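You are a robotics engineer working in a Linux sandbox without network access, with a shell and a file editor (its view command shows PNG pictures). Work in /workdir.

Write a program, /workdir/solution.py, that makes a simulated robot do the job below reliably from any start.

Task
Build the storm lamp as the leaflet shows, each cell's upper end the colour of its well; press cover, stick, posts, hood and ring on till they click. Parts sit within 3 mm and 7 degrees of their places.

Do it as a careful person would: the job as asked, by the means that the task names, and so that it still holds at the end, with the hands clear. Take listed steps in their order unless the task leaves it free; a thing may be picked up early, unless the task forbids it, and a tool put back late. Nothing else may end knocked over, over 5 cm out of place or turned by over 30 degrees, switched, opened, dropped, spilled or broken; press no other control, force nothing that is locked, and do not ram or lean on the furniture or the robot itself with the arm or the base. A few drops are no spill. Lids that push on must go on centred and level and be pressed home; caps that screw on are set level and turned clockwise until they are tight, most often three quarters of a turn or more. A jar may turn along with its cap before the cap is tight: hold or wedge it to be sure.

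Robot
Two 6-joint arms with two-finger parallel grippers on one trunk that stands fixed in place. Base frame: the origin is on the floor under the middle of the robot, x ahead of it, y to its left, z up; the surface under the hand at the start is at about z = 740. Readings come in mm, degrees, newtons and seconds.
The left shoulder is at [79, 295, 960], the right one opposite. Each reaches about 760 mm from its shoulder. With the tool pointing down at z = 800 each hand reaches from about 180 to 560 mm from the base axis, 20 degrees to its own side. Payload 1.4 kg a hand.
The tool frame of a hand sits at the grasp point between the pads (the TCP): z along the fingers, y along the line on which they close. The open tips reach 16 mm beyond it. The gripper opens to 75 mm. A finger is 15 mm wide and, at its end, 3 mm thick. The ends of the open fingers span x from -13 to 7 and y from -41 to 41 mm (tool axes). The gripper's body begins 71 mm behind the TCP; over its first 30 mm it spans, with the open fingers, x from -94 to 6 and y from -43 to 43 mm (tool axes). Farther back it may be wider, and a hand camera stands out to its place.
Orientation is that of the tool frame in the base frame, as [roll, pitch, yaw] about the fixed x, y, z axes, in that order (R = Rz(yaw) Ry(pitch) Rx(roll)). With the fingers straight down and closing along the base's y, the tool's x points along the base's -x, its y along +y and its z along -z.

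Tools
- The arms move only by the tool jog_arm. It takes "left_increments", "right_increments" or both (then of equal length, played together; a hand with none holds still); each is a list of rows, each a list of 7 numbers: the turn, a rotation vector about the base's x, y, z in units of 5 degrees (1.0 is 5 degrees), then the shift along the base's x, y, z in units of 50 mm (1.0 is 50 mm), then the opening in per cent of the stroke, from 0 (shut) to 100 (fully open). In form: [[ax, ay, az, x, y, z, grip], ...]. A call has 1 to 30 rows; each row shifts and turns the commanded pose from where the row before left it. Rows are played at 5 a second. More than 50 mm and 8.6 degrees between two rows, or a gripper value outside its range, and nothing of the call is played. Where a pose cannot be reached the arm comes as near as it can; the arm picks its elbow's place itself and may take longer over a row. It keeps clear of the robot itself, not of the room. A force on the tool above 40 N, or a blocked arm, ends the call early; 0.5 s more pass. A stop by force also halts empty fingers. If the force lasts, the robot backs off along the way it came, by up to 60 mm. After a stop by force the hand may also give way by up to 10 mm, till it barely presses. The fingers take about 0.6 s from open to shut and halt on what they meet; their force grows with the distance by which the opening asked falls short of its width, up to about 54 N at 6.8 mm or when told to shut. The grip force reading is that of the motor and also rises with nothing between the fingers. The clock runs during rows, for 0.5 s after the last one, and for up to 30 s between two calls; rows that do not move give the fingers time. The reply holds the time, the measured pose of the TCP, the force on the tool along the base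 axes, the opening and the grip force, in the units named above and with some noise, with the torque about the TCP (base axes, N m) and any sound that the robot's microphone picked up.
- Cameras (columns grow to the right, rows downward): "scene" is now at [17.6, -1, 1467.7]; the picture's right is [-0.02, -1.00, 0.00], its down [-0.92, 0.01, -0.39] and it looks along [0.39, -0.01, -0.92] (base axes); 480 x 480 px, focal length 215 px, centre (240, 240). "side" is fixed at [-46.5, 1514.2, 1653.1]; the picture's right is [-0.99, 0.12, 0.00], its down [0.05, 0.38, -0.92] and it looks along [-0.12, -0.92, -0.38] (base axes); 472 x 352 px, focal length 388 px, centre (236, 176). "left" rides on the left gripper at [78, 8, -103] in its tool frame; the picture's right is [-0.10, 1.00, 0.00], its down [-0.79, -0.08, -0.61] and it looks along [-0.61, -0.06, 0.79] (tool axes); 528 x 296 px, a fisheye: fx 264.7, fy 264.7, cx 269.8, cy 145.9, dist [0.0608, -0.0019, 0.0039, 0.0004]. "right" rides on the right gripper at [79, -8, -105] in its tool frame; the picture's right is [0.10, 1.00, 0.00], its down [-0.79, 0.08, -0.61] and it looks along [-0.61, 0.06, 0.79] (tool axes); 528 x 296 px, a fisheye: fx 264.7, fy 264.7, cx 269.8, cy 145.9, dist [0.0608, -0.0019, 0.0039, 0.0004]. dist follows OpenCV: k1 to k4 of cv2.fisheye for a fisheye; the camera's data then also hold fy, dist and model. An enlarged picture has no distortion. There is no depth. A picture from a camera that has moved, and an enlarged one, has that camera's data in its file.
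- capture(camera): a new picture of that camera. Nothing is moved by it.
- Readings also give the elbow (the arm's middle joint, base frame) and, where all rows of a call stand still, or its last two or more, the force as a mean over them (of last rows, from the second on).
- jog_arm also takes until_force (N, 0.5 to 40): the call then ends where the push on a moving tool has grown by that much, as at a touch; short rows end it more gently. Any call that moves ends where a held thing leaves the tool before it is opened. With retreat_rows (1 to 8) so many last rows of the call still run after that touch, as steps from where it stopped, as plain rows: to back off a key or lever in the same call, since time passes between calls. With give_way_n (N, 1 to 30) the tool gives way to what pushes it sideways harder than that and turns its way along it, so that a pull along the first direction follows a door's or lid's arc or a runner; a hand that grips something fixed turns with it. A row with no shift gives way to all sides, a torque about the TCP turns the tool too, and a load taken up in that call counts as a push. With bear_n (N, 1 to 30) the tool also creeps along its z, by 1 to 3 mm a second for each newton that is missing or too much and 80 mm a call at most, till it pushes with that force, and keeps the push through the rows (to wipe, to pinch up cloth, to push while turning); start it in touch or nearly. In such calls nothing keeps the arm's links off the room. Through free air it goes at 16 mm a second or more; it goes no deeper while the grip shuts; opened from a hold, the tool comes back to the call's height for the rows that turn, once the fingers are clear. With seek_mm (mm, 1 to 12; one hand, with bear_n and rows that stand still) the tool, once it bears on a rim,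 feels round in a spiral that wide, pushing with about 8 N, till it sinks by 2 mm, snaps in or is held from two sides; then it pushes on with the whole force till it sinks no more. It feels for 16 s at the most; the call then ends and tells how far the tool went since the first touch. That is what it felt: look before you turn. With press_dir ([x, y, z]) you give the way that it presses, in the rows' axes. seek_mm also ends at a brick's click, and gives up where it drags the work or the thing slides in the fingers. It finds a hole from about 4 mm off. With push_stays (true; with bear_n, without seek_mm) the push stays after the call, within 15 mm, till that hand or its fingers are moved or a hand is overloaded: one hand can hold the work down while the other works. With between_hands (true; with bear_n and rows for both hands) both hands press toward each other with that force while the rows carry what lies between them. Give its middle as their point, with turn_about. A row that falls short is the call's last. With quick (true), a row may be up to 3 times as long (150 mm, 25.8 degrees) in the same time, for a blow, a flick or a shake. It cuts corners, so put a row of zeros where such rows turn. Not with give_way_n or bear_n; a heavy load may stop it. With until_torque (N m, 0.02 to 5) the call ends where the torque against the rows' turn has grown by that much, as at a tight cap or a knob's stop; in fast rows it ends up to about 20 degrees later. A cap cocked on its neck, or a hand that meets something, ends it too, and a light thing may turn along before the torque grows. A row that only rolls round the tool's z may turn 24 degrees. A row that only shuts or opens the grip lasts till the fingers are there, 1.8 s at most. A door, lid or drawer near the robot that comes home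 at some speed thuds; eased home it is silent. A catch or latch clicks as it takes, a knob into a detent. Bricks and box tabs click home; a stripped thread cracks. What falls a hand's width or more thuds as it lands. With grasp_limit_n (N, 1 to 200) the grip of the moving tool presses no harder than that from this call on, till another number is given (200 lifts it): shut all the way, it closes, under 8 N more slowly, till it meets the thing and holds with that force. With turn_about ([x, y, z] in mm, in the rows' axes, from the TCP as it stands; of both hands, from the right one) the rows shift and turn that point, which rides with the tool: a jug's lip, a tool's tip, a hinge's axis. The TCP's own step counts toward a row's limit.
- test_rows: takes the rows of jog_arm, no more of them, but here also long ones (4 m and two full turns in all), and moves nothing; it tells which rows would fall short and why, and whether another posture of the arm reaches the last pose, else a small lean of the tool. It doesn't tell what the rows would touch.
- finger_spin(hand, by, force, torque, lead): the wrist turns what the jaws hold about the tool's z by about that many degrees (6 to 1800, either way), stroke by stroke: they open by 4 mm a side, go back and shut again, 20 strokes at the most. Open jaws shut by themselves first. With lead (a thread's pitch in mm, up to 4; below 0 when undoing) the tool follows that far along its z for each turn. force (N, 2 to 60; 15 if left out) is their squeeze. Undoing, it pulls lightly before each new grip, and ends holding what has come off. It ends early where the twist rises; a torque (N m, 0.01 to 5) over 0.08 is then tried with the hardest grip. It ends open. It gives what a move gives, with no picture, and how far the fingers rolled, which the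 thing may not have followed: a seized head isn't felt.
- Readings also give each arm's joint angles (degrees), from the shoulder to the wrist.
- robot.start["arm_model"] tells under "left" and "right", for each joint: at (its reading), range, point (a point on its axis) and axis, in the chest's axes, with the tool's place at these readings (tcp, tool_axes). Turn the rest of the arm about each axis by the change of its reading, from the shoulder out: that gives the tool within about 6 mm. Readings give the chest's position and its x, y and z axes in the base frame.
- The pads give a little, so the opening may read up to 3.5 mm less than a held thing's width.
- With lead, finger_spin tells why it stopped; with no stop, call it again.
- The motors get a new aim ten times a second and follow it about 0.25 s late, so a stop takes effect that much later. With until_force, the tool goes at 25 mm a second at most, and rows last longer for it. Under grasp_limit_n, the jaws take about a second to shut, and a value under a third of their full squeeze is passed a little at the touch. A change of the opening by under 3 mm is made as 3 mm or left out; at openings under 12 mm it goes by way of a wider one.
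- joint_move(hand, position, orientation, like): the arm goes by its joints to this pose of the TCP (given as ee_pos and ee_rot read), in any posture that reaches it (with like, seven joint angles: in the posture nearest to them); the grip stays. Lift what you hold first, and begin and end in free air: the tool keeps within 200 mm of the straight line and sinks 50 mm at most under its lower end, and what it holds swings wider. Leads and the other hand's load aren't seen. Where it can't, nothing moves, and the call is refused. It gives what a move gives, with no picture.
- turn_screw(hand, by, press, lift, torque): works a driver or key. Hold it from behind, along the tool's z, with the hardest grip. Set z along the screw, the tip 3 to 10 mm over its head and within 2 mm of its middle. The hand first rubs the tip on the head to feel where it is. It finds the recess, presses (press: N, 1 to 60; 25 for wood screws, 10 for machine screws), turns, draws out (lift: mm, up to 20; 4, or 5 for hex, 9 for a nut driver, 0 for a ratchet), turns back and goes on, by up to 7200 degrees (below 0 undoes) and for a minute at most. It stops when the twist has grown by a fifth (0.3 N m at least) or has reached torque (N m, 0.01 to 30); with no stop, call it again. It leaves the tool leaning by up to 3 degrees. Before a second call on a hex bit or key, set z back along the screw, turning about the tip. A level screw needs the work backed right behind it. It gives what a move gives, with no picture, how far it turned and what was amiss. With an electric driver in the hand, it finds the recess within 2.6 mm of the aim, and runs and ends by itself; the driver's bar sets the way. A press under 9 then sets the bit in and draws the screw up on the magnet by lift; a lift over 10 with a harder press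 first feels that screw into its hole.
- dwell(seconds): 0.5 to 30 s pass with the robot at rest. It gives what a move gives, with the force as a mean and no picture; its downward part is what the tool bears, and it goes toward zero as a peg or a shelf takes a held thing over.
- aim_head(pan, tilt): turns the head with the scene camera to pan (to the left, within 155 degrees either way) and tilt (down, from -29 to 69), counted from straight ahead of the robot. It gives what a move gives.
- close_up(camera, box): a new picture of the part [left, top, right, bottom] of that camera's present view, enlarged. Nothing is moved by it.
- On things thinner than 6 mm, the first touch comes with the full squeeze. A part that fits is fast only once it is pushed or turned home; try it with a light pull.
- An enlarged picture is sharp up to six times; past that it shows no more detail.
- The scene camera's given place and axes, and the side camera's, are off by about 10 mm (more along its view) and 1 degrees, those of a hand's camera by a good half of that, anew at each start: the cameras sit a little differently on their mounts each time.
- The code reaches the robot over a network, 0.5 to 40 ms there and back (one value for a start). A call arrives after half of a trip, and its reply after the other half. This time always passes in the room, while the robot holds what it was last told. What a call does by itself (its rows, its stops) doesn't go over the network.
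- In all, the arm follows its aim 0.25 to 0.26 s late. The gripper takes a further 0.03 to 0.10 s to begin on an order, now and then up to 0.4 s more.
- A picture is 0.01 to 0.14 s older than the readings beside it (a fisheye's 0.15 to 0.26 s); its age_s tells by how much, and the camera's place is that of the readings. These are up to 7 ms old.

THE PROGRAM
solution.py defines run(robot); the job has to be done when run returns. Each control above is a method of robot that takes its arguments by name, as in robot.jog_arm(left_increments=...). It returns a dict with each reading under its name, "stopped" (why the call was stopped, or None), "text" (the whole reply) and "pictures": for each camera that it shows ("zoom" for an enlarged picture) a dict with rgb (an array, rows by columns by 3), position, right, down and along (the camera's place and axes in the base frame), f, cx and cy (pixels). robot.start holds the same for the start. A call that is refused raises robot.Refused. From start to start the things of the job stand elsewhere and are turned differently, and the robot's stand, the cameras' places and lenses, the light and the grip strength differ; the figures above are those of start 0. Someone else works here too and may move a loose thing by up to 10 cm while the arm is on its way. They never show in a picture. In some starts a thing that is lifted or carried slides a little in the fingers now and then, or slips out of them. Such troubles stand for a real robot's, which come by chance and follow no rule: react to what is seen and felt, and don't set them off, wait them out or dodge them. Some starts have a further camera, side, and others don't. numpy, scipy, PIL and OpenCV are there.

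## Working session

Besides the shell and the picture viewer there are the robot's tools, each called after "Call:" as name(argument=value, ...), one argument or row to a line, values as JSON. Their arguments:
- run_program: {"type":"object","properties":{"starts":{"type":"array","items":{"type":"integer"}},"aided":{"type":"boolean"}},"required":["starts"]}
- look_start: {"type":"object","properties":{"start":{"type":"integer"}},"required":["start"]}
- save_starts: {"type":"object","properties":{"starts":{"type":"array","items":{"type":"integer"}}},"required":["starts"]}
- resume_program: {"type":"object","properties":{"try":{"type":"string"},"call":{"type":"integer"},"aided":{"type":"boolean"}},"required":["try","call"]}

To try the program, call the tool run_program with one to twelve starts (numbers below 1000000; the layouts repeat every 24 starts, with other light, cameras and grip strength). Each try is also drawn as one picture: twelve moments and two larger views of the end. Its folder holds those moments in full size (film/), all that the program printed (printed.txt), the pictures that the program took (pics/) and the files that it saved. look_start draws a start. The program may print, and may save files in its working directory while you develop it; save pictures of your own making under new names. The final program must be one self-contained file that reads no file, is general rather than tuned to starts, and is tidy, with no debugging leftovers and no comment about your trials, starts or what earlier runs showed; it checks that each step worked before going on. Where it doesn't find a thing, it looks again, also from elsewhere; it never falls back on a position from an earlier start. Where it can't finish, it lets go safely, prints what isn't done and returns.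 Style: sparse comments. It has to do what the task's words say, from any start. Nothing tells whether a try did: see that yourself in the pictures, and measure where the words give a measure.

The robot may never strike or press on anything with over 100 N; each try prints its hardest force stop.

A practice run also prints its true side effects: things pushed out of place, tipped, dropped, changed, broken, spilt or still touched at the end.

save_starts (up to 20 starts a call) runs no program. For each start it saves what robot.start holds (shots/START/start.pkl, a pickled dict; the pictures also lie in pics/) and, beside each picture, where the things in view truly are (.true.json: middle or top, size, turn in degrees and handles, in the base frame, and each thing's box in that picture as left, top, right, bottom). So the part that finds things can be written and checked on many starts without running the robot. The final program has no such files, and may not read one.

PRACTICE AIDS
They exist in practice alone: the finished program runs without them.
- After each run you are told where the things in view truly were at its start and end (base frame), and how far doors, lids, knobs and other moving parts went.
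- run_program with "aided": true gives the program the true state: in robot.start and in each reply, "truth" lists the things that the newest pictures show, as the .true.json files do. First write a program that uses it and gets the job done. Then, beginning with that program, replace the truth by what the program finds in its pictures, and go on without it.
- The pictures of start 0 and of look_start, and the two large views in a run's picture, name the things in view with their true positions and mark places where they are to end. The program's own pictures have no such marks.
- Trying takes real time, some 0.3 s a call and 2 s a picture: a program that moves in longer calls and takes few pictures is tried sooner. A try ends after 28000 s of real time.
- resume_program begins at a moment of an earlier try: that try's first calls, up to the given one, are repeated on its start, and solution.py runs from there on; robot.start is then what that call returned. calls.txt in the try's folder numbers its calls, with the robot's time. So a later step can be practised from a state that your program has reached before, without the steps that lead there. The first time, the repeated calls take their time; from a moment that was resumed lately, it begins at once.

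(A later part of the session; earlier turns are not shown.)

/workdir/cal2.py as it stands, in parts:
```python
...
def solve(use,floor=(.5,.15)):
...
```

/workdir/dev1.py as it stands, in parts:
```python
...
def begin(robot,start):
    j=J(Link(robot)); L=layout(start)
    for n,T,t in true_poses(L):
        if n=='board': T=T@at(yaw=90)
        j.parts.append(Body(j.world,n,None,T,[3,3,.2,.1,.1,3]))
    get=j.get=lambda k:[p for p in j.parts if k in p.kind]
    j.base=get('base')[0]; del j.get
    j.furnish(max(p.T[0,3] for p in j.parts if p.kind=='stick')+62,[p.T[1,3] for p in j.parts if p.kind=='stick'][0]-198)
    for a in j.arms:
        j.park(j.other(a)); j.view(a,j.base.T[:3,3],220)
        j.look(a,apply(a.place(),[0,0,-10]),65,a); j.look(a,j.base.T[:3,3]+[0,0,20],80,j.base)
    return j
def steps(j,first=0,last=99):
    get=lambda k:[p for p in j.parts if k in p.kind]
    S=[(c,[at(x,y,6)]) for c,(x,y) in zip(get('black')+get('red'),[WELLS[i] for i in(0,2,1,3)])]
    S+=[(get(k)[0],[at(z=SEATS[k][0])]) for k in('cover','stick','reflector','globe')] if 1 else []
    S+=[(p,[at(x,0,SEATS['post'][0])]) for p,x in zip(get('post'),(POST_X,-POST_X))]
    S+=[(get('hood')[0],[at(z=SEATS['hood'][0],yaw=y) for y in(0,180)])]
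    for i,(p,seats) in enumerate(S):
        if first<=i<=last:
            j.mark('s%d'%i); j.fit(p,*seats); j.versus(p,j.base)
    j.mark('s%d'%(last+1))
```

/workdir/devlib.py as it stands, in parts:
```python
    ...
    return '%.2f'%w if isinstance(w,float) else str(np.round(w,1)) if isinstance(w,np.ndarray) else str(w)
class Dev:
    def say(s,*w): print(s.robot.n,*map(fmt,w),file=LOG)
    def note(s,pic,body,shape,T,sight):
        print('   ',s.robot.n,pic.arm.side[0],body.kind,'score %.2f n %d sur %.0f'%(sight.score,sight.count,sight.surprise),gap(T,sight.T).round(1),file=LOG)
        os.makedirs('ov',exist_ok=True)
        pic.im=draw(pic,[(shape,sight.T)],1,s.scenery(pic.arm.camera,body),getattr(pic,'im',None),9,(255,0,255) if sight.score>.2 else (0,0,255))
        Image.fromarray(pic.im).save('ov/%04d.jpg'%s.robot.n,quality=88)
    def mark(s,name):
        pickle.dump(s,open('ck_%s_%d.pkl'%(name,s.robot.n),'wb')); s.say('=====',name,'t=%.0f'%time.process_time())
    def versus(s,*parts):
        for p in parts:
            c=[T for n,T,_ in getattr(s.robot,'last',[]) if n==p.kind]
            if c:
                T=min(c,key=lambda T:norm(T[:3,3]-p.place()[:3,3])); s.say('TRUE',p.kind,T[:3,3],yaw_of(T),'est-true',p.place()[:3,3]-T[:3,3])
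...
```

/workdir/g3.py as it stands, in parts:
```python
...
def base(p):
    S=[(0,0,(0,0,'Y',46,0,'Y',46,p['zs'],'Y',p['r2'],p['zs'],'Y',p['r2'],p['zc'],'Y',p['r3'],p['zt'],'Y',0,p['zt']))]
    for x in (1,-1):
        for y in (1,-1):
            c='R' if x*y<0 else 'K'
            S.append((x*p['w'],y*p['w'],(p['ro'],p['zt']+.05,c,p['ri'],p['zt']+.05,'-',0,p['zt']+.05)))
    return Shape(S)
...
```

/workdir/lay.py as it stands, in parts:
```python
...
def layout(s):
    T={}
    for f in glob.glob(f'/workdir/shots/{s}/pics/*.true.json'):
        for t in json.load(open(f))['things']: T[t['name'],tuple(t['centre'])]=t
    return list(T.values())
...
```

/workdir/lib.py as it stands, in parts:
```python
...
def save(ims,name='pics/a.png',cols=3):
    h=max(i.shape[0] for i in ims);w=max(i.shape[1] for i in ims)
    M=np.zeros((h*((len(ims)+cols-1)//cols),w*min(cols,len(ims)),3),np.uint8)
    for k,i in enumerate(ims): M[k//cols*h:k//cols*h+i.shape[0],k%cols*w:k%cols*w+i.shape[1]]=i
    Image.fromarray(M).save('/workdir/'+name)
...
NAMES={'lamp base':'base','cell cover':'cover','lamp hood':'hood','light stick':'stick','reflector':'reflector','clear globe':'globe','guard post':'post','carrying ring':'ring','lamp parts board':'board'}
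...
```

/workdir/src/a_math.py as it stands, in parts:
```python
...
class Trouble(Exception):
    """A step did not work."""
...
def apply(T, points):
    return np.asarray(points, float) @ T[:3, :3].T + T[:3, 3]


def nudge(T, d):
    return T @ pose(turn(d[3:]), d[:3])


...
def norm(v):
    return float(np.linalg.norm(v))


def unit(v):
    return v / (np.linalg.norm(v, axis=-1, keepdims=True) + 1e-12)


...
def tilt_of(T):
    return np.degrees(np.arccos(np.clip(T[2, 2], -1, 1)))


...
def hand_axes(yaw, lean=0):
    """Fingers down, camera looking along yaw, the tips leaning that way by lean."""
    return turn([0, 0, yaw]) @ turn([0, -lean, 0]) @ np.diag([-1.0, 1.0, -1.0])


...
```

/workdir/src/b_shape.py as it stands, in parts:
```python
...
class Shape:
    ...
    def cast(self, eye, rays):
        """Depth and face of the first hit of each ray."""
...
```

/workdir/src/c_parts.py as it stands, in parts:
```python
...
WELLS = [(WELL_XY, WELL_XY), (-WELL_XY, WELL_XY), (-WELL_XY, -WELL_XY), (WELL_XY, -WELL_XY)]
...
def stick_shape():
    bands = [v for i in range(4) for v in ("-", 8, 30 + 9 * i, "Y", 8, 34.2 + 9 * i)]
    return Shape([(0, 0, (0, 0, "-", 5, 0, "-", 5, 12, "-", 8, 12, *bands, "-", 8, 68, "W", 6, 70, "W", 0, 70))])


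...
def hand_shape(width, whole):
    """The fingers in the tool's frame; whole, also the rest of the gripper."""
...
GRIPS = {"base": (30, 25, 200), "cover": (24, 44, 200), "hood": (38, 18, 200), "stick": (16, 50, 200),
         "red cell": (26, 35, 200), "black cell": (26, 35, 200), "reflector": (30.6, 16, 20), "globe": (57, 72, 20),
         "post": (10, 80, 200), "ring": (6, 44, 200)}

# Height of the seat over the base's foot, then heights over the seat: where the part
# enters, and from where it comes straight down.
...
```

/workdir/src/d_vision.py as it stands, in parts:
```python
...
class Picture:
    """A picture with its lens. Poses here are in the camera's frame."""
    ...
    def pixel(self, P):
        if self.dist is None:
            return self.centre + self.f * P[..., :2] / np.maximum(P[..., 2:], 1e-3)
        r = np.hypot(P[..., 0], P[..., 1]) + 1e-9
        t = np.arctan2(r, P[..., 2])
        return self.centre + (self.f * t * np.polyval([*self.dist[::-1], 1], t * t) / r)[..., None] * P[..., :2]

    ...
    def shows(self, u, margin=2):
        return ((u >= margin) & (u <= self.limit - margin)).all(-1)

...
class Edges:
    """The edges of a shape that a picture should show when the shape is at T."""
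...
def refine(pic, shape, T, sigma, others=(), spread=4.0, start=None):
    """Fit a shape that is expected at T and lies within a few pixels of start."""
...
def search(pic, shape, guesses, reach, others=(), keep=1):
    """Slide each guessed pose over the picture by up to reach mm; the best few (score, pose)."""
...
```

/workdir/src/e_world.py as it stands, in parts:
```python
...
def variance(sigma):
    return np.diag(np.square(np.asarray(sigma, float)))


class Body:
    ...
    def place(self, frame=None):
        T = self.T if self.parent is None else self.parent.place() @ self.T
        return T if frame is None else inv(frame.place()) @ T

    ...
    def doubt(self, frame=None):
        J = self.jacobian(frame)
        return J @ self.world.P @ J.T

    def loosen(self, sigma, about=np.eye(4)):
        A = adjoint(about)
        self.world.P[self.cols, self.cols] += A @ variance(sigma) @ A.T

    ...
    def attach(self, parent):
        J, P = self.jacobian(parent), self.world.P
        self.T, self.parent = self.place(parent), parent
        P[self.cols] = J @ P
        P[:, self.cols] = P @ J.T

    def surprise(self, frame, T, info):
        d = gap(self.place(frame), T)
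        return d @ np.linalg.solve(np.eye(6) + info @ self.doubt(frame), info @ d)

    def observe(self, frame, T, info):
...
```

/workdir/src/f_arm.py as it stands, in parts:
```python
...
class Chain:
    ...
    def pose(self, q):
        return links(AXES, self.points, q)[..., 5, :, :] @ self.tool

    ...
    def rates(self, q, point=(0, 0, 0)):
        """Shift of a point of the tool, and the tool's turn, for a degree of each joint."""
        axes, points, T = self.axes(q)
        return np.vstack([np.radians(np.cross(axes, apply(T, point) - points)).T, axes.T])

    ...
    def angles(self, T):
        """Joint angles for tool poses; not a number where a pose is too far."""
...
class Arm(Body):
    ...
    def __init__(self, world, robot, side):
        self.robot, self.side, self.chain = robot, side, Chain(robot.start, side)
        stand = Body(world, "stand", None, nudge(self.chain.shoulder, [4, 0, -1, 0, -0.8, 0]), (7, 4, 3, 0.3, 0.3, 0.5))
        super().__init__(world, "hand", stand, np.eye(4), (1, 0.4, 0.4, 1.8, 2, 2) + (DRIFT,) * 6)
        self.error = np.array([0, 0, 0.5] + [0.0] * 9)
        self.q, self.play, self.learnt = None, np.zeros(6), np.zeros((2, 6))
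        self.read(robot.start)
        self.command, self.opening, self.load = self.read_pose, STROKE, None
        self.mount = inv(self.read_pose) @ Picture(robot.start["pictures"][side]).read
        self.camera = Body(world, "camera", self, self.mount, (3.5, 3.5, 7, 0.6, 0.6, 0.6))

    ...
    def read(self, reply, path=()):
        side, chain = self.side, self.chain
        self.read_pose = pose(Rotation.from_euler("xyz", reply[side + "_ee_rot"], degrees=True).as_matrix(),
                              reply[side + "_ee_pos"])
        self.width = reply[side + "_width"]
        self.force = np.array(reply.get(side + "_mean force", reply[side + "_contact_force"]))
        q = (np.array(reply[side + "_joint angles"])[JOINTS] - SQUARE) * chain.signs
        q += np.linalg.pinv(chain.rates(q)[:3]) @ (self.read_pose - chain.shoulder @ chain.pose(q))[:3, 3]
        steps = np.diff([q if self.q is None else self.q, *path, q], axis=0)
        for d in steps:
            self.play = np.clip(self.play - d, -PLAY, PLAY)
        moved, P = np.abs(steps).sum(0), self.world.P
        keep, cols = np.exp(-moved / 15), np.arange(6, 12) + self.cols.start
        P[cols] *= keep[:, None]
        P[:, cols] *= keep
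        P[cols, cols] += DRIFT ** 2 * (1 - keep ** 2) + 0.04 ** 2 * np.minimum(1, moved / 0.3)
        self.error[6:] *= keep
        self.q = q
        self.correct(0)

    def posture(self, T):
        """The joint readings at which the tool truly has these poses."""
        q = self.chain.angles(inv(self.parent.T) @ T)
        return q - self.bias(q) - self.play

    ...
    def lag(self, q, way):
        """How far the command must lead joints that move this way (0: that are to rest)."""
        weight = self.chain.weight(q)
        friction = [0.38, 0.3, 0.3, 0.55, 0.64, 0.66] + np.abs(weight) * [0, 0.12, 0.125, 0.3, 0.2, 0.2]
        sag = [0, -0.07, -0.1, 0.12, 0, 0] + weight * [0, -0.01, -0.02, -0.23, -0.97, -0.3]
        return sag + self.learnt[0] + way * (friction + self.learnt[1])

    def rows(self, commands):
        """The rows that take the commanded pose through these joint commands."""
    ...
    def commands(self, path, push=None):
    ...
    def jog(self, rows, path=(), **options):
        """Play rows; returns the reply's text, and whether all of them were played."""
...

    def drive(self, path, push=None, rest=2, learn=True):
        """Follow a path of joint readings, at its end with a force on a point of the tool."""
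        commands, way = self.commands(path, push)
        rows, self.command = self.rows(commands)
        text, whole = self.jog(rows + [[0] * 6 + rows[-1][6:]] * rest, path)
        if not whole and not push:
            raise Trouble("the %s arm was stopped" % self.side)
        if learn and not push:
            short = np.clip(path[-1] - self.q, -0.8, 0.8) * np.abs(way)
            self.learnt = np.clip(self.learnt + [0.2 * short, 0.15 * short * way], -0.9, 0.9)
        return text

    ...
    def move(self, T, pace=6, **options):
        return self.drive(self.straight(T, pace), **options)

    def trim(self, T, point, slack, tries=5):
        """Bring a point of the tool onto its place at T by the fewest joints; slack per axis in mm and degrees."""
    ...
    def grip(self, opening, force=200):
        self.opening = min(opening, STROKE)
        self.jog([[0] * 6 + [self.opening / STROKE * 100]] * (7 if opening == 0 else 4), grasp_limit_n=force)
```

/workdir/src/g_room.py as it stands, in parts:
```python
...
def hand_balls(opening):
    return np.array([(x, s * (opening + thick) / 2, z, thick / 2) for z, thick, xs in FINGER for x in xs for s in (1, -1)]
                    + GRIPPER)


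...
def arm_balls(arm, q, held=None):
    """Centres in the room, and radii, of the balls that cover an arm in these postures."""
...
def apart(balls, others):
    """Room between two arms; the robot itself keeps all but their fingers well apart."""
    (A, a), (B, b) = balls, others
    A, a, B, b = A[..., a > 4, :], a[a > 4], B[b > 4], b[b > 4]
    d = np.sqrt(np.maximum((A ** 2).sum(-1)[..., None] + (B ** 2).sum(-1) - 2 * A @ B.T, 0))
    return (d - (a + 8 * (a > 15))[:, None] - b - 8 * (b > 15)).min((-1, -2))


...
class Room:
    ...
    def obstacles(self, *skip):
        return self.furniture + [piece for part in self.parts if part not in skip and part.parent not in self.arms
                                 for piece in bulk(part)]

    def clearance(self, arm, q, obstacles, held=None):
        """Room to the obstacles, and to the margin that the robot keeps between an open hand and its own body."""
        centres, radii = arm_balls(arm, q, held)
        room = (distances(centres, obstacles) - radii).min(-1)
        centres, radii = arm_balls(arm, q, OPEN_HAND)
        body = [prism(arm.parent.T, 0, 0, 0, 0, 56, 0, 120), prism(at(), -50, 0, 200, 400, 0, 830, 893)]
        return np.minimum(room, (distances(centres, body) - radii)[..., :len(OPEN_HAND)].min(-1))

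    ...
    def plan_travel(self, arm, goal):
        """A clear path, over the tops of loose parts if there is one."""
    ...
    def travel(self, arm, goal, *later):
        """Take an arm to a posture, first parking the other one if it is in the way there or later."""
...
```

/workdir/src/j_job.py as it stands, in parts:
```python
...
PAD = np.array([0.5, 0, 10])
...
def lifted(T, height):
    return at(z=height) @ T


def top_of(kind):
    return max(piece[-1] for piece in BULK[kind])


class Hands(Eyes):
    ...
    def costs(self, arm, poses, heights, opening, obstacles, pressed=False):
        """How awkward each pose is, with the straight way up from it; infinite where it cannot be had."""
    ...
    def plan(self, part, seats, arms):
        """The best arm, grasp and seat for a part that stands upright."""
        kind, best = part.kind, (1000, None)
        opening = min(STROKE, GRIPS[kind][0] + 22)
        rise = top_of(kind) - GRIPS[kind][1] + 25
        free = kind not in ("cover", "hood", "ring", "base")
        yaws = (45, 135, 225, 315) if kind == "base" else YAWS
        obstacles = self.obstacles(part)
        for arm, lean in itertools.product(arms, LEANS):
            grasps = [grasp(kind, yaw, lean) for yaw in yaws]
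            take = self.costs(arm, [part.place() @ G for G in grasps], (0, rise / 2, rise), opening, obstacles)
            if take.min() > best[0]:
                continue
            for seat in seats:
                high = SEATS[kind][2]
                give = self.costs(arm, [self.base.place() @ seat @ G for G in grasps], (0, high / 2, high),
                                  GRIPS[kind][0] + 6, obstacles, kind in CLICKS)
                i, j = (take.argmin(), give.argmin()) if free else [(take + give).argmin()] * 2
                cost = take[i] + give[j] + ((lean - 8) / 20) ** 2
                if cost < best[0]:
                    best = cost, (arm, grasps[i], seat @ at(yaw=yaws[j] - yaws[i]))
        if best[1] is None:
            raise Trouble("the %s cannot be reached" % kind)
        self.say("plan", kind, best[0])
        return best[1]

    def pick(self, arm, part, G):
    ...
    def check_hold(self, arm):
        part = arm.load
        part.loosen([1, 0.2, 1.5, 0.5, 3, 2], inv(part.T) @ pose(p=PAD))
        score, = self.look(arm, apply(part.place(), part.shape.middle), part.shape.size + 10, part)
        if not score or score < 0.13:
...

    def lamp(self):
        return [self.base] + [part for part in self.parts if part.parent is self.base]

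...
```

View /workdir/pics/a.png

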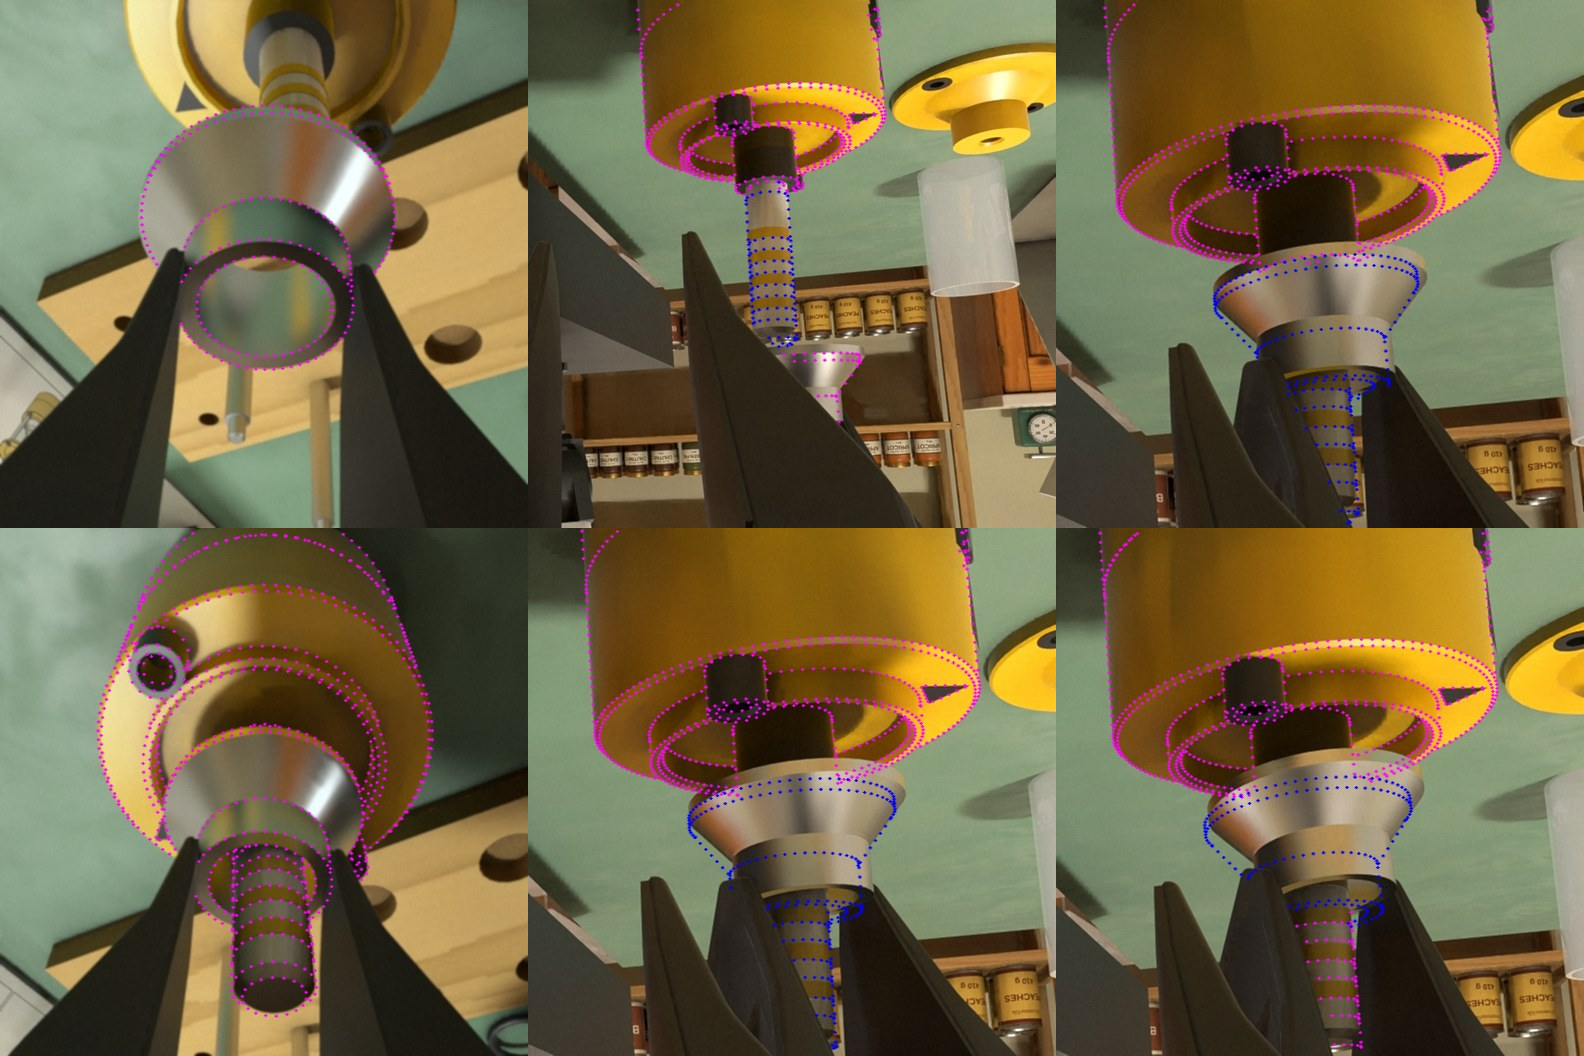

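```bash
cd /workdir
python - <<'E'
s=open('src/f_arm.py').read()
s=s.replace('''        q += np.linalg.pinv(chain.rates(q)[:3]) @ (self.read_pose - chain.shoulder @ chain.pose(q))[:3, 3]
        steps = np.diff''','''        q += np.linalg.pinv(chain.rates(q)[:3]) @ (self.read_pose - chain.shoulder @ chain.pose(q))[:3, 3]
        self.follow(q, path)

    def follow(self, q, path=()):
        """The joints have gone along a path to the readings q: take up their play and drift."""
        steps = np.diff''')
s=s.replace('''        commands, way = self.commands(path, push)
        rows, self.command = self.rows(commands)
        text, whole = self.jog(rows + [[0] * 6 + rows[-1][6:]] * rest, path)
''','''        commands, way = self.commands(path, push)
        ease = [] if push else [path[-1] + self.lag(path[-1], 0)]
        rows, self.command = self.rows([*commands, *[commands[-1]] * 3, *ease])
        text, whole = self.jog(rows, path)
''').replace("push=None, rest=2, learn=True","push=None, learn=True")
open('src/f_arm.py','w').write(s)

s=open('src/c_parts.py').read()
i=s.index("# Height of the seat")
s=s[:i]+'''# What takes each part, the height of the seat on it, then heights over the seat:
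# where the part enters, and from where it comes straight down.
SEATS = {"red cell": ("base", 6, 27.5, 45), "black cell": ("base", 6, 27.5, 45), "cover": ("base", 26, 8, 46),
         "stick": ("cover", 49, 11, 28), "reflector": ("cover", 60, 4, 74), "globe": ("cover", 40, 7, 95),
         "post": ("cover", 41, 9, 28), "hood": ("cover", 131, 8, 24), "ring": ("hood", 20, 12, 28)}
CLICKS = ("cover", "stick", "post", "hood", "ring")
'''
s=s.replace('''(0, 0, "-", 5, 0, "-", 5, 12, "-", 8, 12, *bands''','''(0, 0, "-", 4, 0, "-", 5, 1, "-", 5, 12, "-", 8, 12, *bands''')
open('src/c_parts.py','w').write(s)
E
cat > src/h_eyes.py <<'E'


# ---------------------------------------------------------------- looking

class Eyes(Room):
    """Pictures of the hand cameras, fitted into the filter."""

    def __init__(self, robot):
        super().__init__(robot)
        self.lens = {}
        rest = robot.dwell(seconds=2)
        for arm in self.arms:
            arm.read(rest)
            self.lens[arm] = Picture(robot.capture(camera=arm.side)["pictures"][arm.side])
            arm.mount = arm.camera.T = inv(arm.chain.shoulder @ arm.chain.pose(arm.q)) @ self.lens[arm].read

    def picture(self, arm, point=None, radius=0):
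        """The whole view, or an enlarged one of radius mm round a point of the room."""
        if point is None:
            pic = Picture(self.robot.capture(camera=arm.side)["pictures"][arm.side])
        else:
            lens, P = self.lens[arm], apply(inv(arm.camera.place()), point)
            half = int(np.clip(lens.f * np.arctan(radius / norm(P)), 44, 147))
            x, y = np.clip(lens.pixel(P), half, lens.limit - half).astype(int).tolist()
            reply = self.robot.close_up(camera=arm.side, box=[x - half, y - half, x + half, y + half])
            pic = Picture(reply["pictures"]["zoom"])
        self.say("   cam", gap(arm.chain.shoulder @ arm.chain.pose(arm.q) @ arm.mount, pic.read))
        arm.follow(arm.chain.angles(inv(arm.chain.shoulder) @ pic.read @ inv(arm.mount)))
        pic.arm = arm
        return pic

    def scenery(self, camera, *skip):
        """What may hide a part from a camera."""
        things = [(part.shape, part.place(camera)) for part in self.parts if part not in skip]
        return things + [(hand_shape(round(arm.width), True), arm.place(camera)) for arm in self.arms if arm not in skip]

    def match(self, pic, shape, T, doubt, others):
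        """The best fit of a shape near the pose T; None where the picture should not show it."""
        edges = Edges(pic, shape, T, others)
        if len(edges.u) < 14:
            return None
        J = edges.rates()
        blur, start = np.sqrt(((J @ doubt) * J).sum(1).mean()), T
        if blur > 3.5:
            draws = self.random.multivariate_normal(np.zeros(6), doubt, int(min(24, 2 * blur)))
            guesses = [T] + [nudge(T, 1.3 * d) for d in draws]
            start = search(pic, shape, guesses, 2.5 * blur * edges.mm, others)[0][1]
        return refine(pic, shape, T, np.linalg.inv(6 * doubt), others, np.clip(1.5 * blur, 2, 4), start)

    def sense(self, pic, body, least=0.13):
        """Fit one body in a picture and correct the filter. Returns the score, or None if it is out of view."""
        camera, is_hand = pic.arm.camera, body in self.arms
        shape = hand_shape(round(body.width), False) if is_hand else body.shape
        T, others = body.place(camera), self.scenery(camera, body)
        sight = self.match(pic, shape, T, body.doubt(camera) + variance([0.6, 0.6, 0.6, 0.4, 0.4, 0.4]), others)
        if sight is None:
            return None
        if sight.score < 0.22 and not is_hand:
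            wider = self.match(pic, shape, T, body.doubt(camera) + variance([2.5, 2.5, 2.5, 2, 2, 2]), others)
            sight = wider if wider.score > 1.25 * sight.score else sight
        line = inv(sight.T)[:3, 3]
        error = variance([0.15, 0.15, 0.15, 0.2, 0.2, 0.2]) * (9 if is_hand else 1)
        error[:3, :3] += np.outer(line, line) * 0.007 ** 2
        info = np.linalg.solve(np.eye(6) + sight.info @ error, sight.info)
        sight.surprise = body.surprise(camera, sight.T, info)
        self.note(pic, body, shape, T, sight)
        if sight.score >= least:
            if sight.surprise > 20 and sight.score > 0.2 and not is_hand:
                body.loosen(np.abs(gap(T, sight.T)) * body.freedom())
            body.observe(camera, sight.T, info / max(1, body.surprise(camera, sight.T, info) / 20))
        return sight.score

    def note(self, *args):
        pass

    def say(self, *words):
        pass

    def look(self, arm, point, radius, *bodies):
        pic = self.picture(arm, point, radius)
        return [self.sense(pic, body) for body in bodies]

    def viewpoints(self, arm, points, distance, side=None, later=()):
        """Clear postures from which the arm's camera sees these points, best first.

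        With side, it looks across that direction; later are postures that the other arm will take.
        """
        n, draw, other, middle = 1500, self.random.uniform, self.other(arm), points.mean(0)
        heading = np.degrees(np.arctan2(*(middle - arm.parent.T[:3, 3])[1::-1]))
        R = np.array([hand_axes(heading + yaw, lean) for yaw, lean in zip(draw(-90, 90, n), draw(-10, 50, n))])
        sights = unit(np.c_[-np.tan(np.radians(draw(20, 42, n))), draw(-0.7, 0.7, n), np.ones(n)])
        reach = distance * draw(1, 1.6, n)
        T = np.tile(np.eye(4), (n, 1, 1))
        T[:, :3, :3] = R
        T[:, :3, 3] = middle - (R @ (arm.mount[:3, 3] + sights * reach[:, None])[..., None])[..., 0]
        q = arm.posture(T)
        ok = arm.chain.slack(q) > 6
        q, cameras, reach = q[ok], T[ok] @ arm.camera.T, reach[ok]
        eyes, rays = cameras[:, :3, 3], points - cameras[:, None, :3, 3]
        seen = self.lens[arm].shows(self.lens[arm].pixel(rays @ cameras[:, :3, :3]), 8)
        own = hand_shape(round(arm.opening), True).cast(arm.camera.T[:3, 3], unit(rays @ T[ok, :3, :3]).reshape(-1, 3))[0]
        seen &= np.isinf(own).reshape(seen.shape)
        centres, radii = arm_balls(other, other.q, hand_balls(other.width))
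        lengths, rays, offsets = np.linalg.norm(rays, axis=2), unit(rays), centres - eyes[:, None]
        along = rays @ np.swapaxes(offsets, 1, 2)
        seen &= ~(((offsets ** 2).sum(2)[:, None] - along ** 2 < radii ** 2) & (along < lengths[..., None])).any(2)
        lines = unit(middle - eyes)
        cost = reach / distance + np.abs(q - arm.q).max(1) / 150 + 5 * (1 - seen.mean(1))
        if side is None:
            cost += 3 * (lines[:, 2] + 0.8) ** 2
        else:
            cost += 2 * (lines @ unit(side * [1, 1, 0])) ** 2 + 6 * (lines[:, 2] + 0.42) ** 2
        best = np.argsort(cost)[:250]
        q, cost = q[best], cost[best]
        balls = arm_balls(arm, q, hand_balls(arm.opening))
        room = np.min([self.clearance(arm, q, self.obstacles(), hand_balls(arm.opening))]
                      + [apart(balls, arm_balls(other, p)) - 5 for p in (other.q, *later)], axis=0)
        return [q[i] for i in np.argsort(cost + np.maximum(0, 28 - room) / 15) if room[i] > 12]

    def view(self, arm, points, distance, side=None, later=()):
        arm.opening = 4
        for q in self.viewpoints(arm, np.array(points), distance, side, later)[:3]:
            path = self.plan_travel(arm, q)
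            if path is not None:
                arm.drive(path)
                return True
        return False
E
python - <<'E'
s=open('/workdir/src/e_world.py').read()
s=s.replace('''    def loosen(''','''    def freedom(self):
        """A part that stands on the table can only slide and turn on it."""
        return np.array([1, 1, 0, 0, 0, 1]) if self.parent is None and tilt_of(self.T) < 10 else np.ones(6)

    def loosen(''',1)
open('/workdir/src/e_world.py','w').write(s)
s=open('/workdir/src/j_job.py').read()
s=s.replace('''                high = SEATS[kind][2]
                give = self.costs(arm, [self.base.place() @ seat''','''                high = SEATS[kind][3]
                give = self.costs(arm, [self.host(part).place() @ seat''')
i=s.index("    def lamp(self)")
s=s[:i]+'''    def host(self, part):
        return next(one for one in self.parts if one.kind == SEATS[part.kind][0])

    def lamp(self):
        """The lamp's root, then what is built onto it and can still be seen."""
        built = [self.root]
        for part in built:
            built += [one for one in self.parts if one.parent is part and one.kind != "base"]
        return built

    def watch(self, arm, seat, helper):
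        """See the held part and the lamp together, from the holding hand and from the other one."""
        part, host = arm.load, self.host(arm.load)
        self.root.loosen([0.3, 0.3, 0.05, 0.05, 0.05, 0.3])
        part.loosen([0.3, 0.15, 0.3, 0.2, 0.5, 0.3], inv(part.T) @ pose(p=PAD))
        for eye in [arm] + [self.other(arm)] * helper:
            ends = np.array([apply(part.place(), part.shape.middle), apply(host.place(), top_of(host.kind) * 0.7 * UP)])
            self.look(eye, ends.mean(0), 55 + norm(ends[0] - ends[1]) / 2, *self.lamp(), part)
        return gap(host.place() @ seat, part.place())

    def put_in(self, arm, seat):
        part, kind, host = arm.load, arm.load.kind, self.host(arm.load)
        mouth, high = SEATS[kind][2:]

        def aim(height):
            return host.place() @ seat @ at(z=height) @ inv(part.T)

        def line_up(height, rough=1):
            slack = rough * np.array([0.6, 0.6, 1.6, 0.9, 0.9, 0.8 if kind in ("cover", "hood") else 3])
            for _ in range(4):
                self.say("over", height, self.watch(arm, seat, helper))
                if arm.trim(aim(height), part.T[:3, 3], slack) == 0 or rough > 1:
                    break

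        self.travel(arm, arm.posture(aim(high)), arm.posture(aim(0)))
        self.check_hold(arm)
        marks = [apply(host.place() @ seat, [0, 0, z]) for z in (mouth, mouth + 20, mouth + 40)]
        marks += [apply(host.place(), [x, y, top_of(host.kind) * 0.7]) for x, y in WELLS * np.array(1.7)]
        helper = self.view(self.other(arm), marks, 200, part.place()[:3, 3] - arm.camera.place()[:3, 3],
                           [arm.posture(aim(0))])
        self.root.loosen([1, 1, 0, 0, 0, 1])
        line_up(high, 2)
        if high - mouth > 60:
            arm.move(aim(mouth + 32), 4)
            line_up(mouth + 32, 1.5)
        for attempt in range(4):
            arm.move(aim(mouth + 4), 4)
            line_up(mouth + 4)
            arm.move(aim(mouth - 5), 2, learn=False)
            self.root.loosen([0.7, 0.7, 0, 0, 0, 0.7])
            off = self.watch(arm, seat, helper)
            self.say("in", off, arm.force)
            if off[2] < mouth - 2:
                break
        else:
            raise Trouble("the %s does not go in" % kind)
        if mouth > 15:
            arm.move(aim(0), 3, learn=False)
        here = arm.posture(lifted(arm.place(), -1))
        for force in (6, 12, 18, 24, 30) if kind in CLICKS else (3,):
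            text = arm.drive([here] * 3, push=(-force * UP, part.T[:3, 3]))
            self.say("press", force, gap(host.place() @ seat, part.place()), arm.force, text)
            if "snap" in text:
                break
        arm.drive([arm.q] * 2, learn=False)
        part.loosen([0.5, 0.2, 1.5, 0.5, 1.5, 0.5], inv(part.T) @ pose(p=PAD))
        self.say("end", self.watch(arm, seat, helper), arm.force)
        arm.load = None
        part.attach(host)
        part.loosen([0.5, 0.5, 1, 1, 1, 1])
        arm.grip(GRIPS[kind][0] + 10)
        arm.move(lifted(arm.place(), top_of(kind) - GRIPS[kind][1] + 20), 4)
        self.root.loosen([1, 1, 0, 0, 0, 1])
        for eye in [arm] + [self.other(arm)] * helper:
            self.look(eye, part.place()[:3, 3], 80, *self.lamp())
        self.say("left at", gap(seat, part.T))
        if kind == "cover":
            self.root = part
            part.attach(None)
            host.attach(part)

    def fit(self, part, *seats):
        arm, G, seat = self.plan(part, seats, self.arms)
        self.pick(arm, part, G)
        self.put_in(arm, seat)
'''
open('/workdir/src/j_job.py','w').write(s)
s=open('/workdir/dev1.py').read()
s=s.replace("j.base=get('base')[0]","j.base=j.root=get('base')[0]").replace("j.view(a,j.base.T[:3,3],220)","j.view(a,[apply(j.base.T,[x*2,y*2,30]) for x,y in WELLS],200); a.grip(40)")
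s=s.replace("SEATS[k][0]","SEATS[k][1]").replace("SEATS['post'][0]","SEATS['post'][1]").replace("SEATS['hood'][0]","SEATS['hood'][1]")
s=s.replace("j.versus(p,j.base)","j.versus(p,j.root)")
open('/workdir/dev1.py','w').write(s)
s=open('/workdir/devlib.py').read()
s=s.replace("        Image.fromarray(pic.im).save('ov/%04d.jpg'%s.robot.n,quality=88)","""        Image.fromarray(pic.im).save('ov/%04d.jpg'%s.robot.n,quality=88)
        if KEEP:
            os.makedirs('fits',exist_ok=True); c=pic.arm.camera
            pic.fits={**getattr(pic,'fits',{}),(body.kind,body.cols.start):(T,sight.T,sight.score)}
            data=dict(png=cv2.imencode('.png',pic.rgb)[1],f=pic.f,dist=pic.dist,cx=pic.centre[0]+.5,cy=pic.centre[1]+.5,right=pic.read[:3,0],down=pic.read[:3,1],along=pic.read[:3,2],position=pic.read[:3,3])
            pickle.dump(dict(data=data,side=pic.arm.side,fits=pic.fits,parts={(p.kind,p.cols.start):p.place(c) for p in s.parts},hands=[(round(a.width),a.place(c)) for a in s.arms],cam=c.place()),open('fits/%04d.pkl'%s.robot.n,'wb'))""")
s=s.replace("class Dev:","KEEP=True\nclass Dev:")
open('/workdir/devlib.py','w').write(s)
E
cat > solution.py <<'E'
import sys; sys.path.insert(0,'/workdir')
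from dev1 import *
def run(robot):
    s=which(robot); steps(begin(robot,s),0,10)
E
cat >> dev1.py <<'E'
def which(robot):
    b=[t['centre'] for t in (robot.start['truth']['things'] if isinstance(robot.start['truth'],dict) else robot.start['truth']) if t['name'] in NAMES]
    return min(range(24),key=lambda s:sum(min(norm(np.subtract(c,t['centre'])) for t in layout(s)) for c in b))
E
python - <<'E'
import sys; sys.path.insert(0,'/workdir')
from lay import layout
for s in range(24):
    L={t['name']:t for t in layout(s)}
    print(s,'base',L['lamp base']['centre'][:2],L['lamp base']['yaw'],'board',L['lamp parts board']['centre'][:2],'ring',L['carrying ring']['centre'][:2],'cover',L['cell cover']['centre'][:2],'globe',L['clear globe']['centre'][:2])
E
```

```text
0 base [274.0, 5.0] 101.0 board [315.0, 160.0] ring [230.0, 290.0] cover [221.0, -185.0] globe [406.0, -291.0]
1 base [302.0, -6.0] -102.0 board [321.0, 139.0] ring [375.0, 320.0] cover [247.0, -174.0] globe [200.0, -358.0]
2 base [290.0, 1.0] 1.0 board [322.0, 166.0] ring [396.0, 43.0] cover [230.0, -157.0] globe [416.0, -261.0]
3 base [276.0, -161.0] -75.0 board [365.0, 60.0] ring [246.0, 188.0] cover [292.0, -368.0] globe [430.0, -352.0]
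4 base [300.0, -9.0] 87.0 board [326.0, 130.0] ring [357.0, 265.0] cover [211.0, -152.0] globe [413.0, -326.0]
5 base [501.0, -60.0] -87.0 board [465.0, 100.0] ring [416.0, 250.0] cover [372.0, -223.0] globe [586.0, -309.0]Traceback (most recent call last):
  File "<stdin>", line 5, in <module>
KeyError: 'lamp parts board'
```

Call:
run_program(
  starts=[0,2,4],
  aided=true,
)

```text
start 0: the program crashed; ended at 417 s after 251 calls; force stops 0; side effects: sl cover is still touched; picture: runs/023_start0/film.png
truly, at the start (base frame, mm): lamp base middle [274.0, 5.0, 757.0], turned 101.0 degrees; lamp cell middle [433.0, -7.0, 765.0], turned -90.0 degrees; lamp cell middle [361.0, 38.0, 765.0], turned 112.0 degrees; lamp cell middle [215.0, 120.0, 770.0], turned 90.0 degrees; lamp cell middle [280.0, 120.0, 770.0], turned 90.0 degrees; reflector middle [318.0, -307.0, 753.0], turned 77.0 degrees; clear globe middle [406.0, -291.0, 784.0], turned -83.0 degrees; cell cover middle [221.0, -185.0, 770.0], turned -137.0 degrees; light stick middle [415.0, 200.0, 781.0], turned -90.0 degrees; guard post middle [350.0, 200.0, 798.0], turned -90.0 degrees; guard post middle [350.0, 120.0, 798.0], turned -90.0 degrees; lamp hood middle [391.0, -139.0, 756.0], turned -43.0 degrees; carrying ring middle [230.0, 290.0, 748.0], turned 51.0 degrees; lamp parts board middle [315.0, 160.0, 749.0], turned -90.0 degrees; cross divider middle [314.0, 485.0, 782.0], turned -90.0 degrees; cross divider middle [262.0, 485.0, 782.0], turned -90.0 degrees
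truly, at the end (base frame, mm): lamp base middle [271.0, 2.0, 757.0], turned 100.0 degrees; lamp cell middle [255.0, -19.0, 771.0], turned 174.0 degrees; lamp cell middle [285.0, 23.0, 771.0], turned 110.0 degrees; lamp cell middle [249.0, 17.0, 771.0], turned 83.0 degrees; lamp cell middle [292.0, -13.0, 771.0], turned 82.0 degrees; reflector middle [318.0, -307.0, 753.0], turned 77.0 degrees; clear globe middle [406.0, -291.0, 784.0], turned -83.0 degrees; cell cover middle [269.0, 7.0, 801.0], turned 100.0 degrees; light stick middle [415.0, 200.0, 781.0], turned -90.0 degrees; guard post middle [350.0, 200.0, 798.0], turned -90.0 degrees; guard post middle [350.0, 120.0, 798.0], turned -90.0 degrees; lamp hood middle [391.0, -139.0, 756.0], turned -43.0 degrees; carrying ring middle [230.0, 290.0, 748.0], turned 51.0 degrees; lamp parts board middle [315.0, 160.0, 749.0], turned -90.0 degrees; storm lamp leaflet middle [574.0, 2.0, 873.0], turned -90.0 degrees; skimming bowl leaflet middle [576.0, -435.0, 873.0], turned 90.0 degrees
Traceback (most recent call last):
  File "solution.py", line 4, in run
    s=which(robot); steps(begin(robot,s),0,10)
                    ~~~~~^^^^^^^^^^^^^^^^^^^^^
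  File "/workdir/dev1.py", line 24, in steps
    j.mark('s%d'%i); j.fit(p,*seats); j.versus(p,j.root)
                     ~~~~~^^^^^^^^^^
  File "/tmp/_lamp_1000.py", line 1363, in fit
    self.put_in(arm, seat)
    ~~~~~~~~~~~^^^^^^^^^^^
  File "/tmp/_lamp_1000.py", line 1326, in put_in
    line_up(mouth + 4)
    ~~~~~~~^^^^^^^^^^^
  File "/tmp/_lamp_1000.py", line 1310, in line_up
    if arm.trim(aim(height), part.T[:3, 3], slack) == 0 or rough > 1:
       ~~~~~~~~^^^^^^^^^^^^^^^^^^^^^^^^^^^^^^^^^^^
  File "/tmp/_lamp_1000.py", line 858, in trim
    self.drive([self.q + d / 2, self.q + d])
    ~~~~~~~~~~^^^^^^^^^^^^^^^^^^^^^^^^^^^^^^
  File "/tmp/_lamp_1000.py", line 822, in drive
    raise Trouble("the %s arm was stopped" % self.side)
lib.Trouble: the left arm was stopped

start 2: the program crashed; ended at 640 s after 420 calls; force stops 0; side effects: none; picture: runs/023_start2/film.png
truly, at the start (base frame, mm): lamp base middle [290.0, 1.0, 757.0], turned 1.0 degrees; lamp cell middle [222.0, 307.0, 765.0], turned -135.0 degrees; lamp cell middle [317.0, 296.0, 765.0], turned 71.0 degrees; lamp cell middle [223.0, 123.0, 770.0], turned 92.0 degrees; lamp cell middle [288.0, 125.0, 770.0], turned 92.0 degrees; reflector middle [224.0, -344.0, 753.0], turned 79.0 degrees; clear globe middle [416.0, -261.0, 784.0], turned -140.0 degrees; cell cover middle [230.0, -157.0, 770.0], turned -114.0 degrees; light stick middle [421.0, 209.0, 781.0], turned -88.0 degrees; guard post middle [356.0, 207.0, 798.0], turned -88.0 degrees; guard post middle [358.0, 127.0, 798.0], turned -88.0 degrees; lamp hood middle [371.0, -145.0, 756.0], turned 11.0 degrees; carrying ring middle [396.0, 43.0, 748.0], turned -86.0 degrees; lamp parts board middle [322.0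, 166.0, 749.0], turned -88.0 degrees; storm lamp leaflet middle [574.0, 2.0, 873.0], turned -90.0 degrees; cross divider middle [314.0, 485.0, 782.0], turned -90.0 degrees
truly, at the end (base frame, mm): lamp base middle [293.0, 0.0, 757.0], turned -2.0 degrees; lamp cell middle [274.0, 19.0, 771.0], turned 90.0 degrees; lamp cell middle [310.0, -18.0, 771.0], turned 31.0 degrees; lamp cell middle [312.0, 18.0, 771.0], turned 118.0 degrees; lamp cell middle [273.0, -18.0, 771.0], turned 87.0 degrees; reflector middle [293.0, 0.0, 819.0], turned 106.0 degrees; clear globe middle [416.0, -261.0, 784.0], turned -140.0 degrees; cell cover middle [293.0, 0.0, 796.0], turned -1.0 degrees; light stick middle [292.0, 1.0, 850.0], turned -61.0 degrees; guard post middle [356.0, 207.0, 798.0], turned -88.0 degrees; guard post middle [358.0, 127.0, 798.0], turned -88.0 degrees; lamp hood middle [371.0, -145.0, 756.0], turned 11.0 degrees; carrying ring middle [396.0, 43.0, 748.0], turned -86.0 degrees; lamp parts board middle [322.0, 166.0, 749.0], turned -88.0 degrees; storm lamp leaflet middle [574.0, 2.0, 873.0], turned -90.0 degrees; short mould wall middle [370.0, 485.0, 771.0], turned -90.0 degrees
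Traceback (most recent call last):
  File "solution.py", line 4, in run
    s=which(robot); steps(begin(robot,s),0,10)
                    ~~~~~^^^^^^^^^^^^^^^^^^^^^
  File "/workdir/dev1.py", line 24, in steps
    j.mark('s%d'%i); j.fit(p,*seats); j.versus(p,j.root)
                     ~~~~~^^^^^^^^^^
  File "/tmp/_lamp_1000.py", line 1362, in fit
    self.pick(arm, part, G)
    ~~~~~~~~~^^^^^^^^^^^^^^
  File "/tmp/_lamp_1000.py", line 1244, in pick
    self.travel(arm, hover, arm.posture(part.place() @ G))
    ~~~~~~~~~~~^^^^^^^^^^^^^^^^^^^^^^^^^^^^^^^^^^^^^^^^^^^
  File "/tmp/_lamp_1000.py", line 1033, in travel
    raise Trouble("no clear way for the %s arm" % arm.side)
lib.Trouble: no clear way for the right arm

start 4: the program crashed; ended at 594 s after 388 calls; force stops 1, the hardest at 40 N; side effects: none; picture: runs/023_start4/film.png
truly, at the start (base frame, mm): lamp base middle [300.0, -9.0, 757.0], turned 87.0 degrees; lamp cell middle [244.0, 262.0, 765.0], turned 164.0 degrees; lamp cell middle [437.0, -13.0, 765.0], turned 91.0 degrees; lamp cell middle [226.0, 89.0, 770.0], turned 90.0 degrees; lamp cell middle [291.0, 90.0, 770.0], turned 90.0 degrees; reflector middle [337.0, -311.0, 753.0], turned 179.0 degrees; clear globe middle [413.0, -326.0, 784.0], turned -76.0 degrees; cell cover middle [211.0, -152.0, 770.0], turned -131.0 degrees; light stick middle [426.0, 170.0, 781.0], turned -90.0 degrees; guard post middle [361.0, 170.0, 798.0], turned -90.0 degrees; guard post middle [361.0, 90.0, 798.0], turned -90.0 degrees; lamp hood middle [390.0, -143.0, 756.0], turned -37.0 degrees; carrying ring middle [357.0, 265.0, 748.0], turned -55.0 degrees; lamp parts board middle [326.0, 130.0, 749.0], turned -90.0 degrees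; storm lamp leaflet middle [574.0, 2.0, 873.0], turned -90.0 degrees; cross divider middle [262.0, 485.0, 782.0], turned -90.0 degrees
truly, at the end (base frame, mm): lamp base middle [301.0, -9.0, 757.0], turned 87.0 degrees; lamp cell middle [280.0, -27.0, 771.0], turned -168.0 degrees; lamp cell middle [319.0, 8.0, 771.0], turned 86.0 degrees; lamp cell middle [283.0, 11.0, 771.0], turned 86.0 degrees; lamp cell middle [318.0, -29.0, 771.0], turned 72.0 degrees; reflector middle [299.0, -9.0, 819.0], turned -107.0 degrees; clear globe middle [414.0, -327.0, 784.0], turned -75.0 degrees; cell cover middle [300.0, -9.0, 796.0], turned 86.0 degrees; light stick middle [300.0, -9.0, 850.0], turned -79.0 degrees; guard post middle [361.0, 170.0, 798.0], turned -90.0 degrees; guard post middle [361.0, 90.0, 798.0], turned -90.0 degrees; lamp hood middle [390.0, -143.0, 756.0], turned -37.0 degrees; carrying ring middle [357.0, 265.0, 748.0], turned -55.0 degrees; lamp parts board middle [326.0, 130.0, 749.0], turned -90.0 degrees; storm lamp leaflet middle [574.0, 2.0, 873.0], turned -90.0 degrees; short mould wall middle [370.0, 485.0, 771.0], turned -90.0 degrees
Traceback (most recent call last):
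  File "solution.py", line 4, in run
    s=which(robot); steps(begin(robot,s),0,10)
                    ~~~~~^^^^^^^^^^^^^^^^^^^^^
  File "/workdir/dev1.py", line 24, in steps
    j.mark('s%d'%i); j.fit(p,*seats); j.versus(p,j.root)
                     ~~~~~^^^^^^^^^^
  File "/tmp/_lamp_1000.py", line 1362, in fit
    self.pick(arm, part, G)
    ~~~~~~~~~^^^^^^^^^^^^^^
  File "/tmp/_lamp_1000.py", line 1244, in pick
    self.travel(arm, hover, arm.posture(part.place() @ G))
    ~~~~~~~~~~~^^^^^^^^^^^^^^^^^^^^^^^^^^^^^^^^^^^^^^^^^^^
  File "/tmp/_lamp_1000.py", line 1033, in travel
    raise Trouble("no clear way for the %s arm" % arm.side)
lib.Trouble: no clear way for the right arm
```

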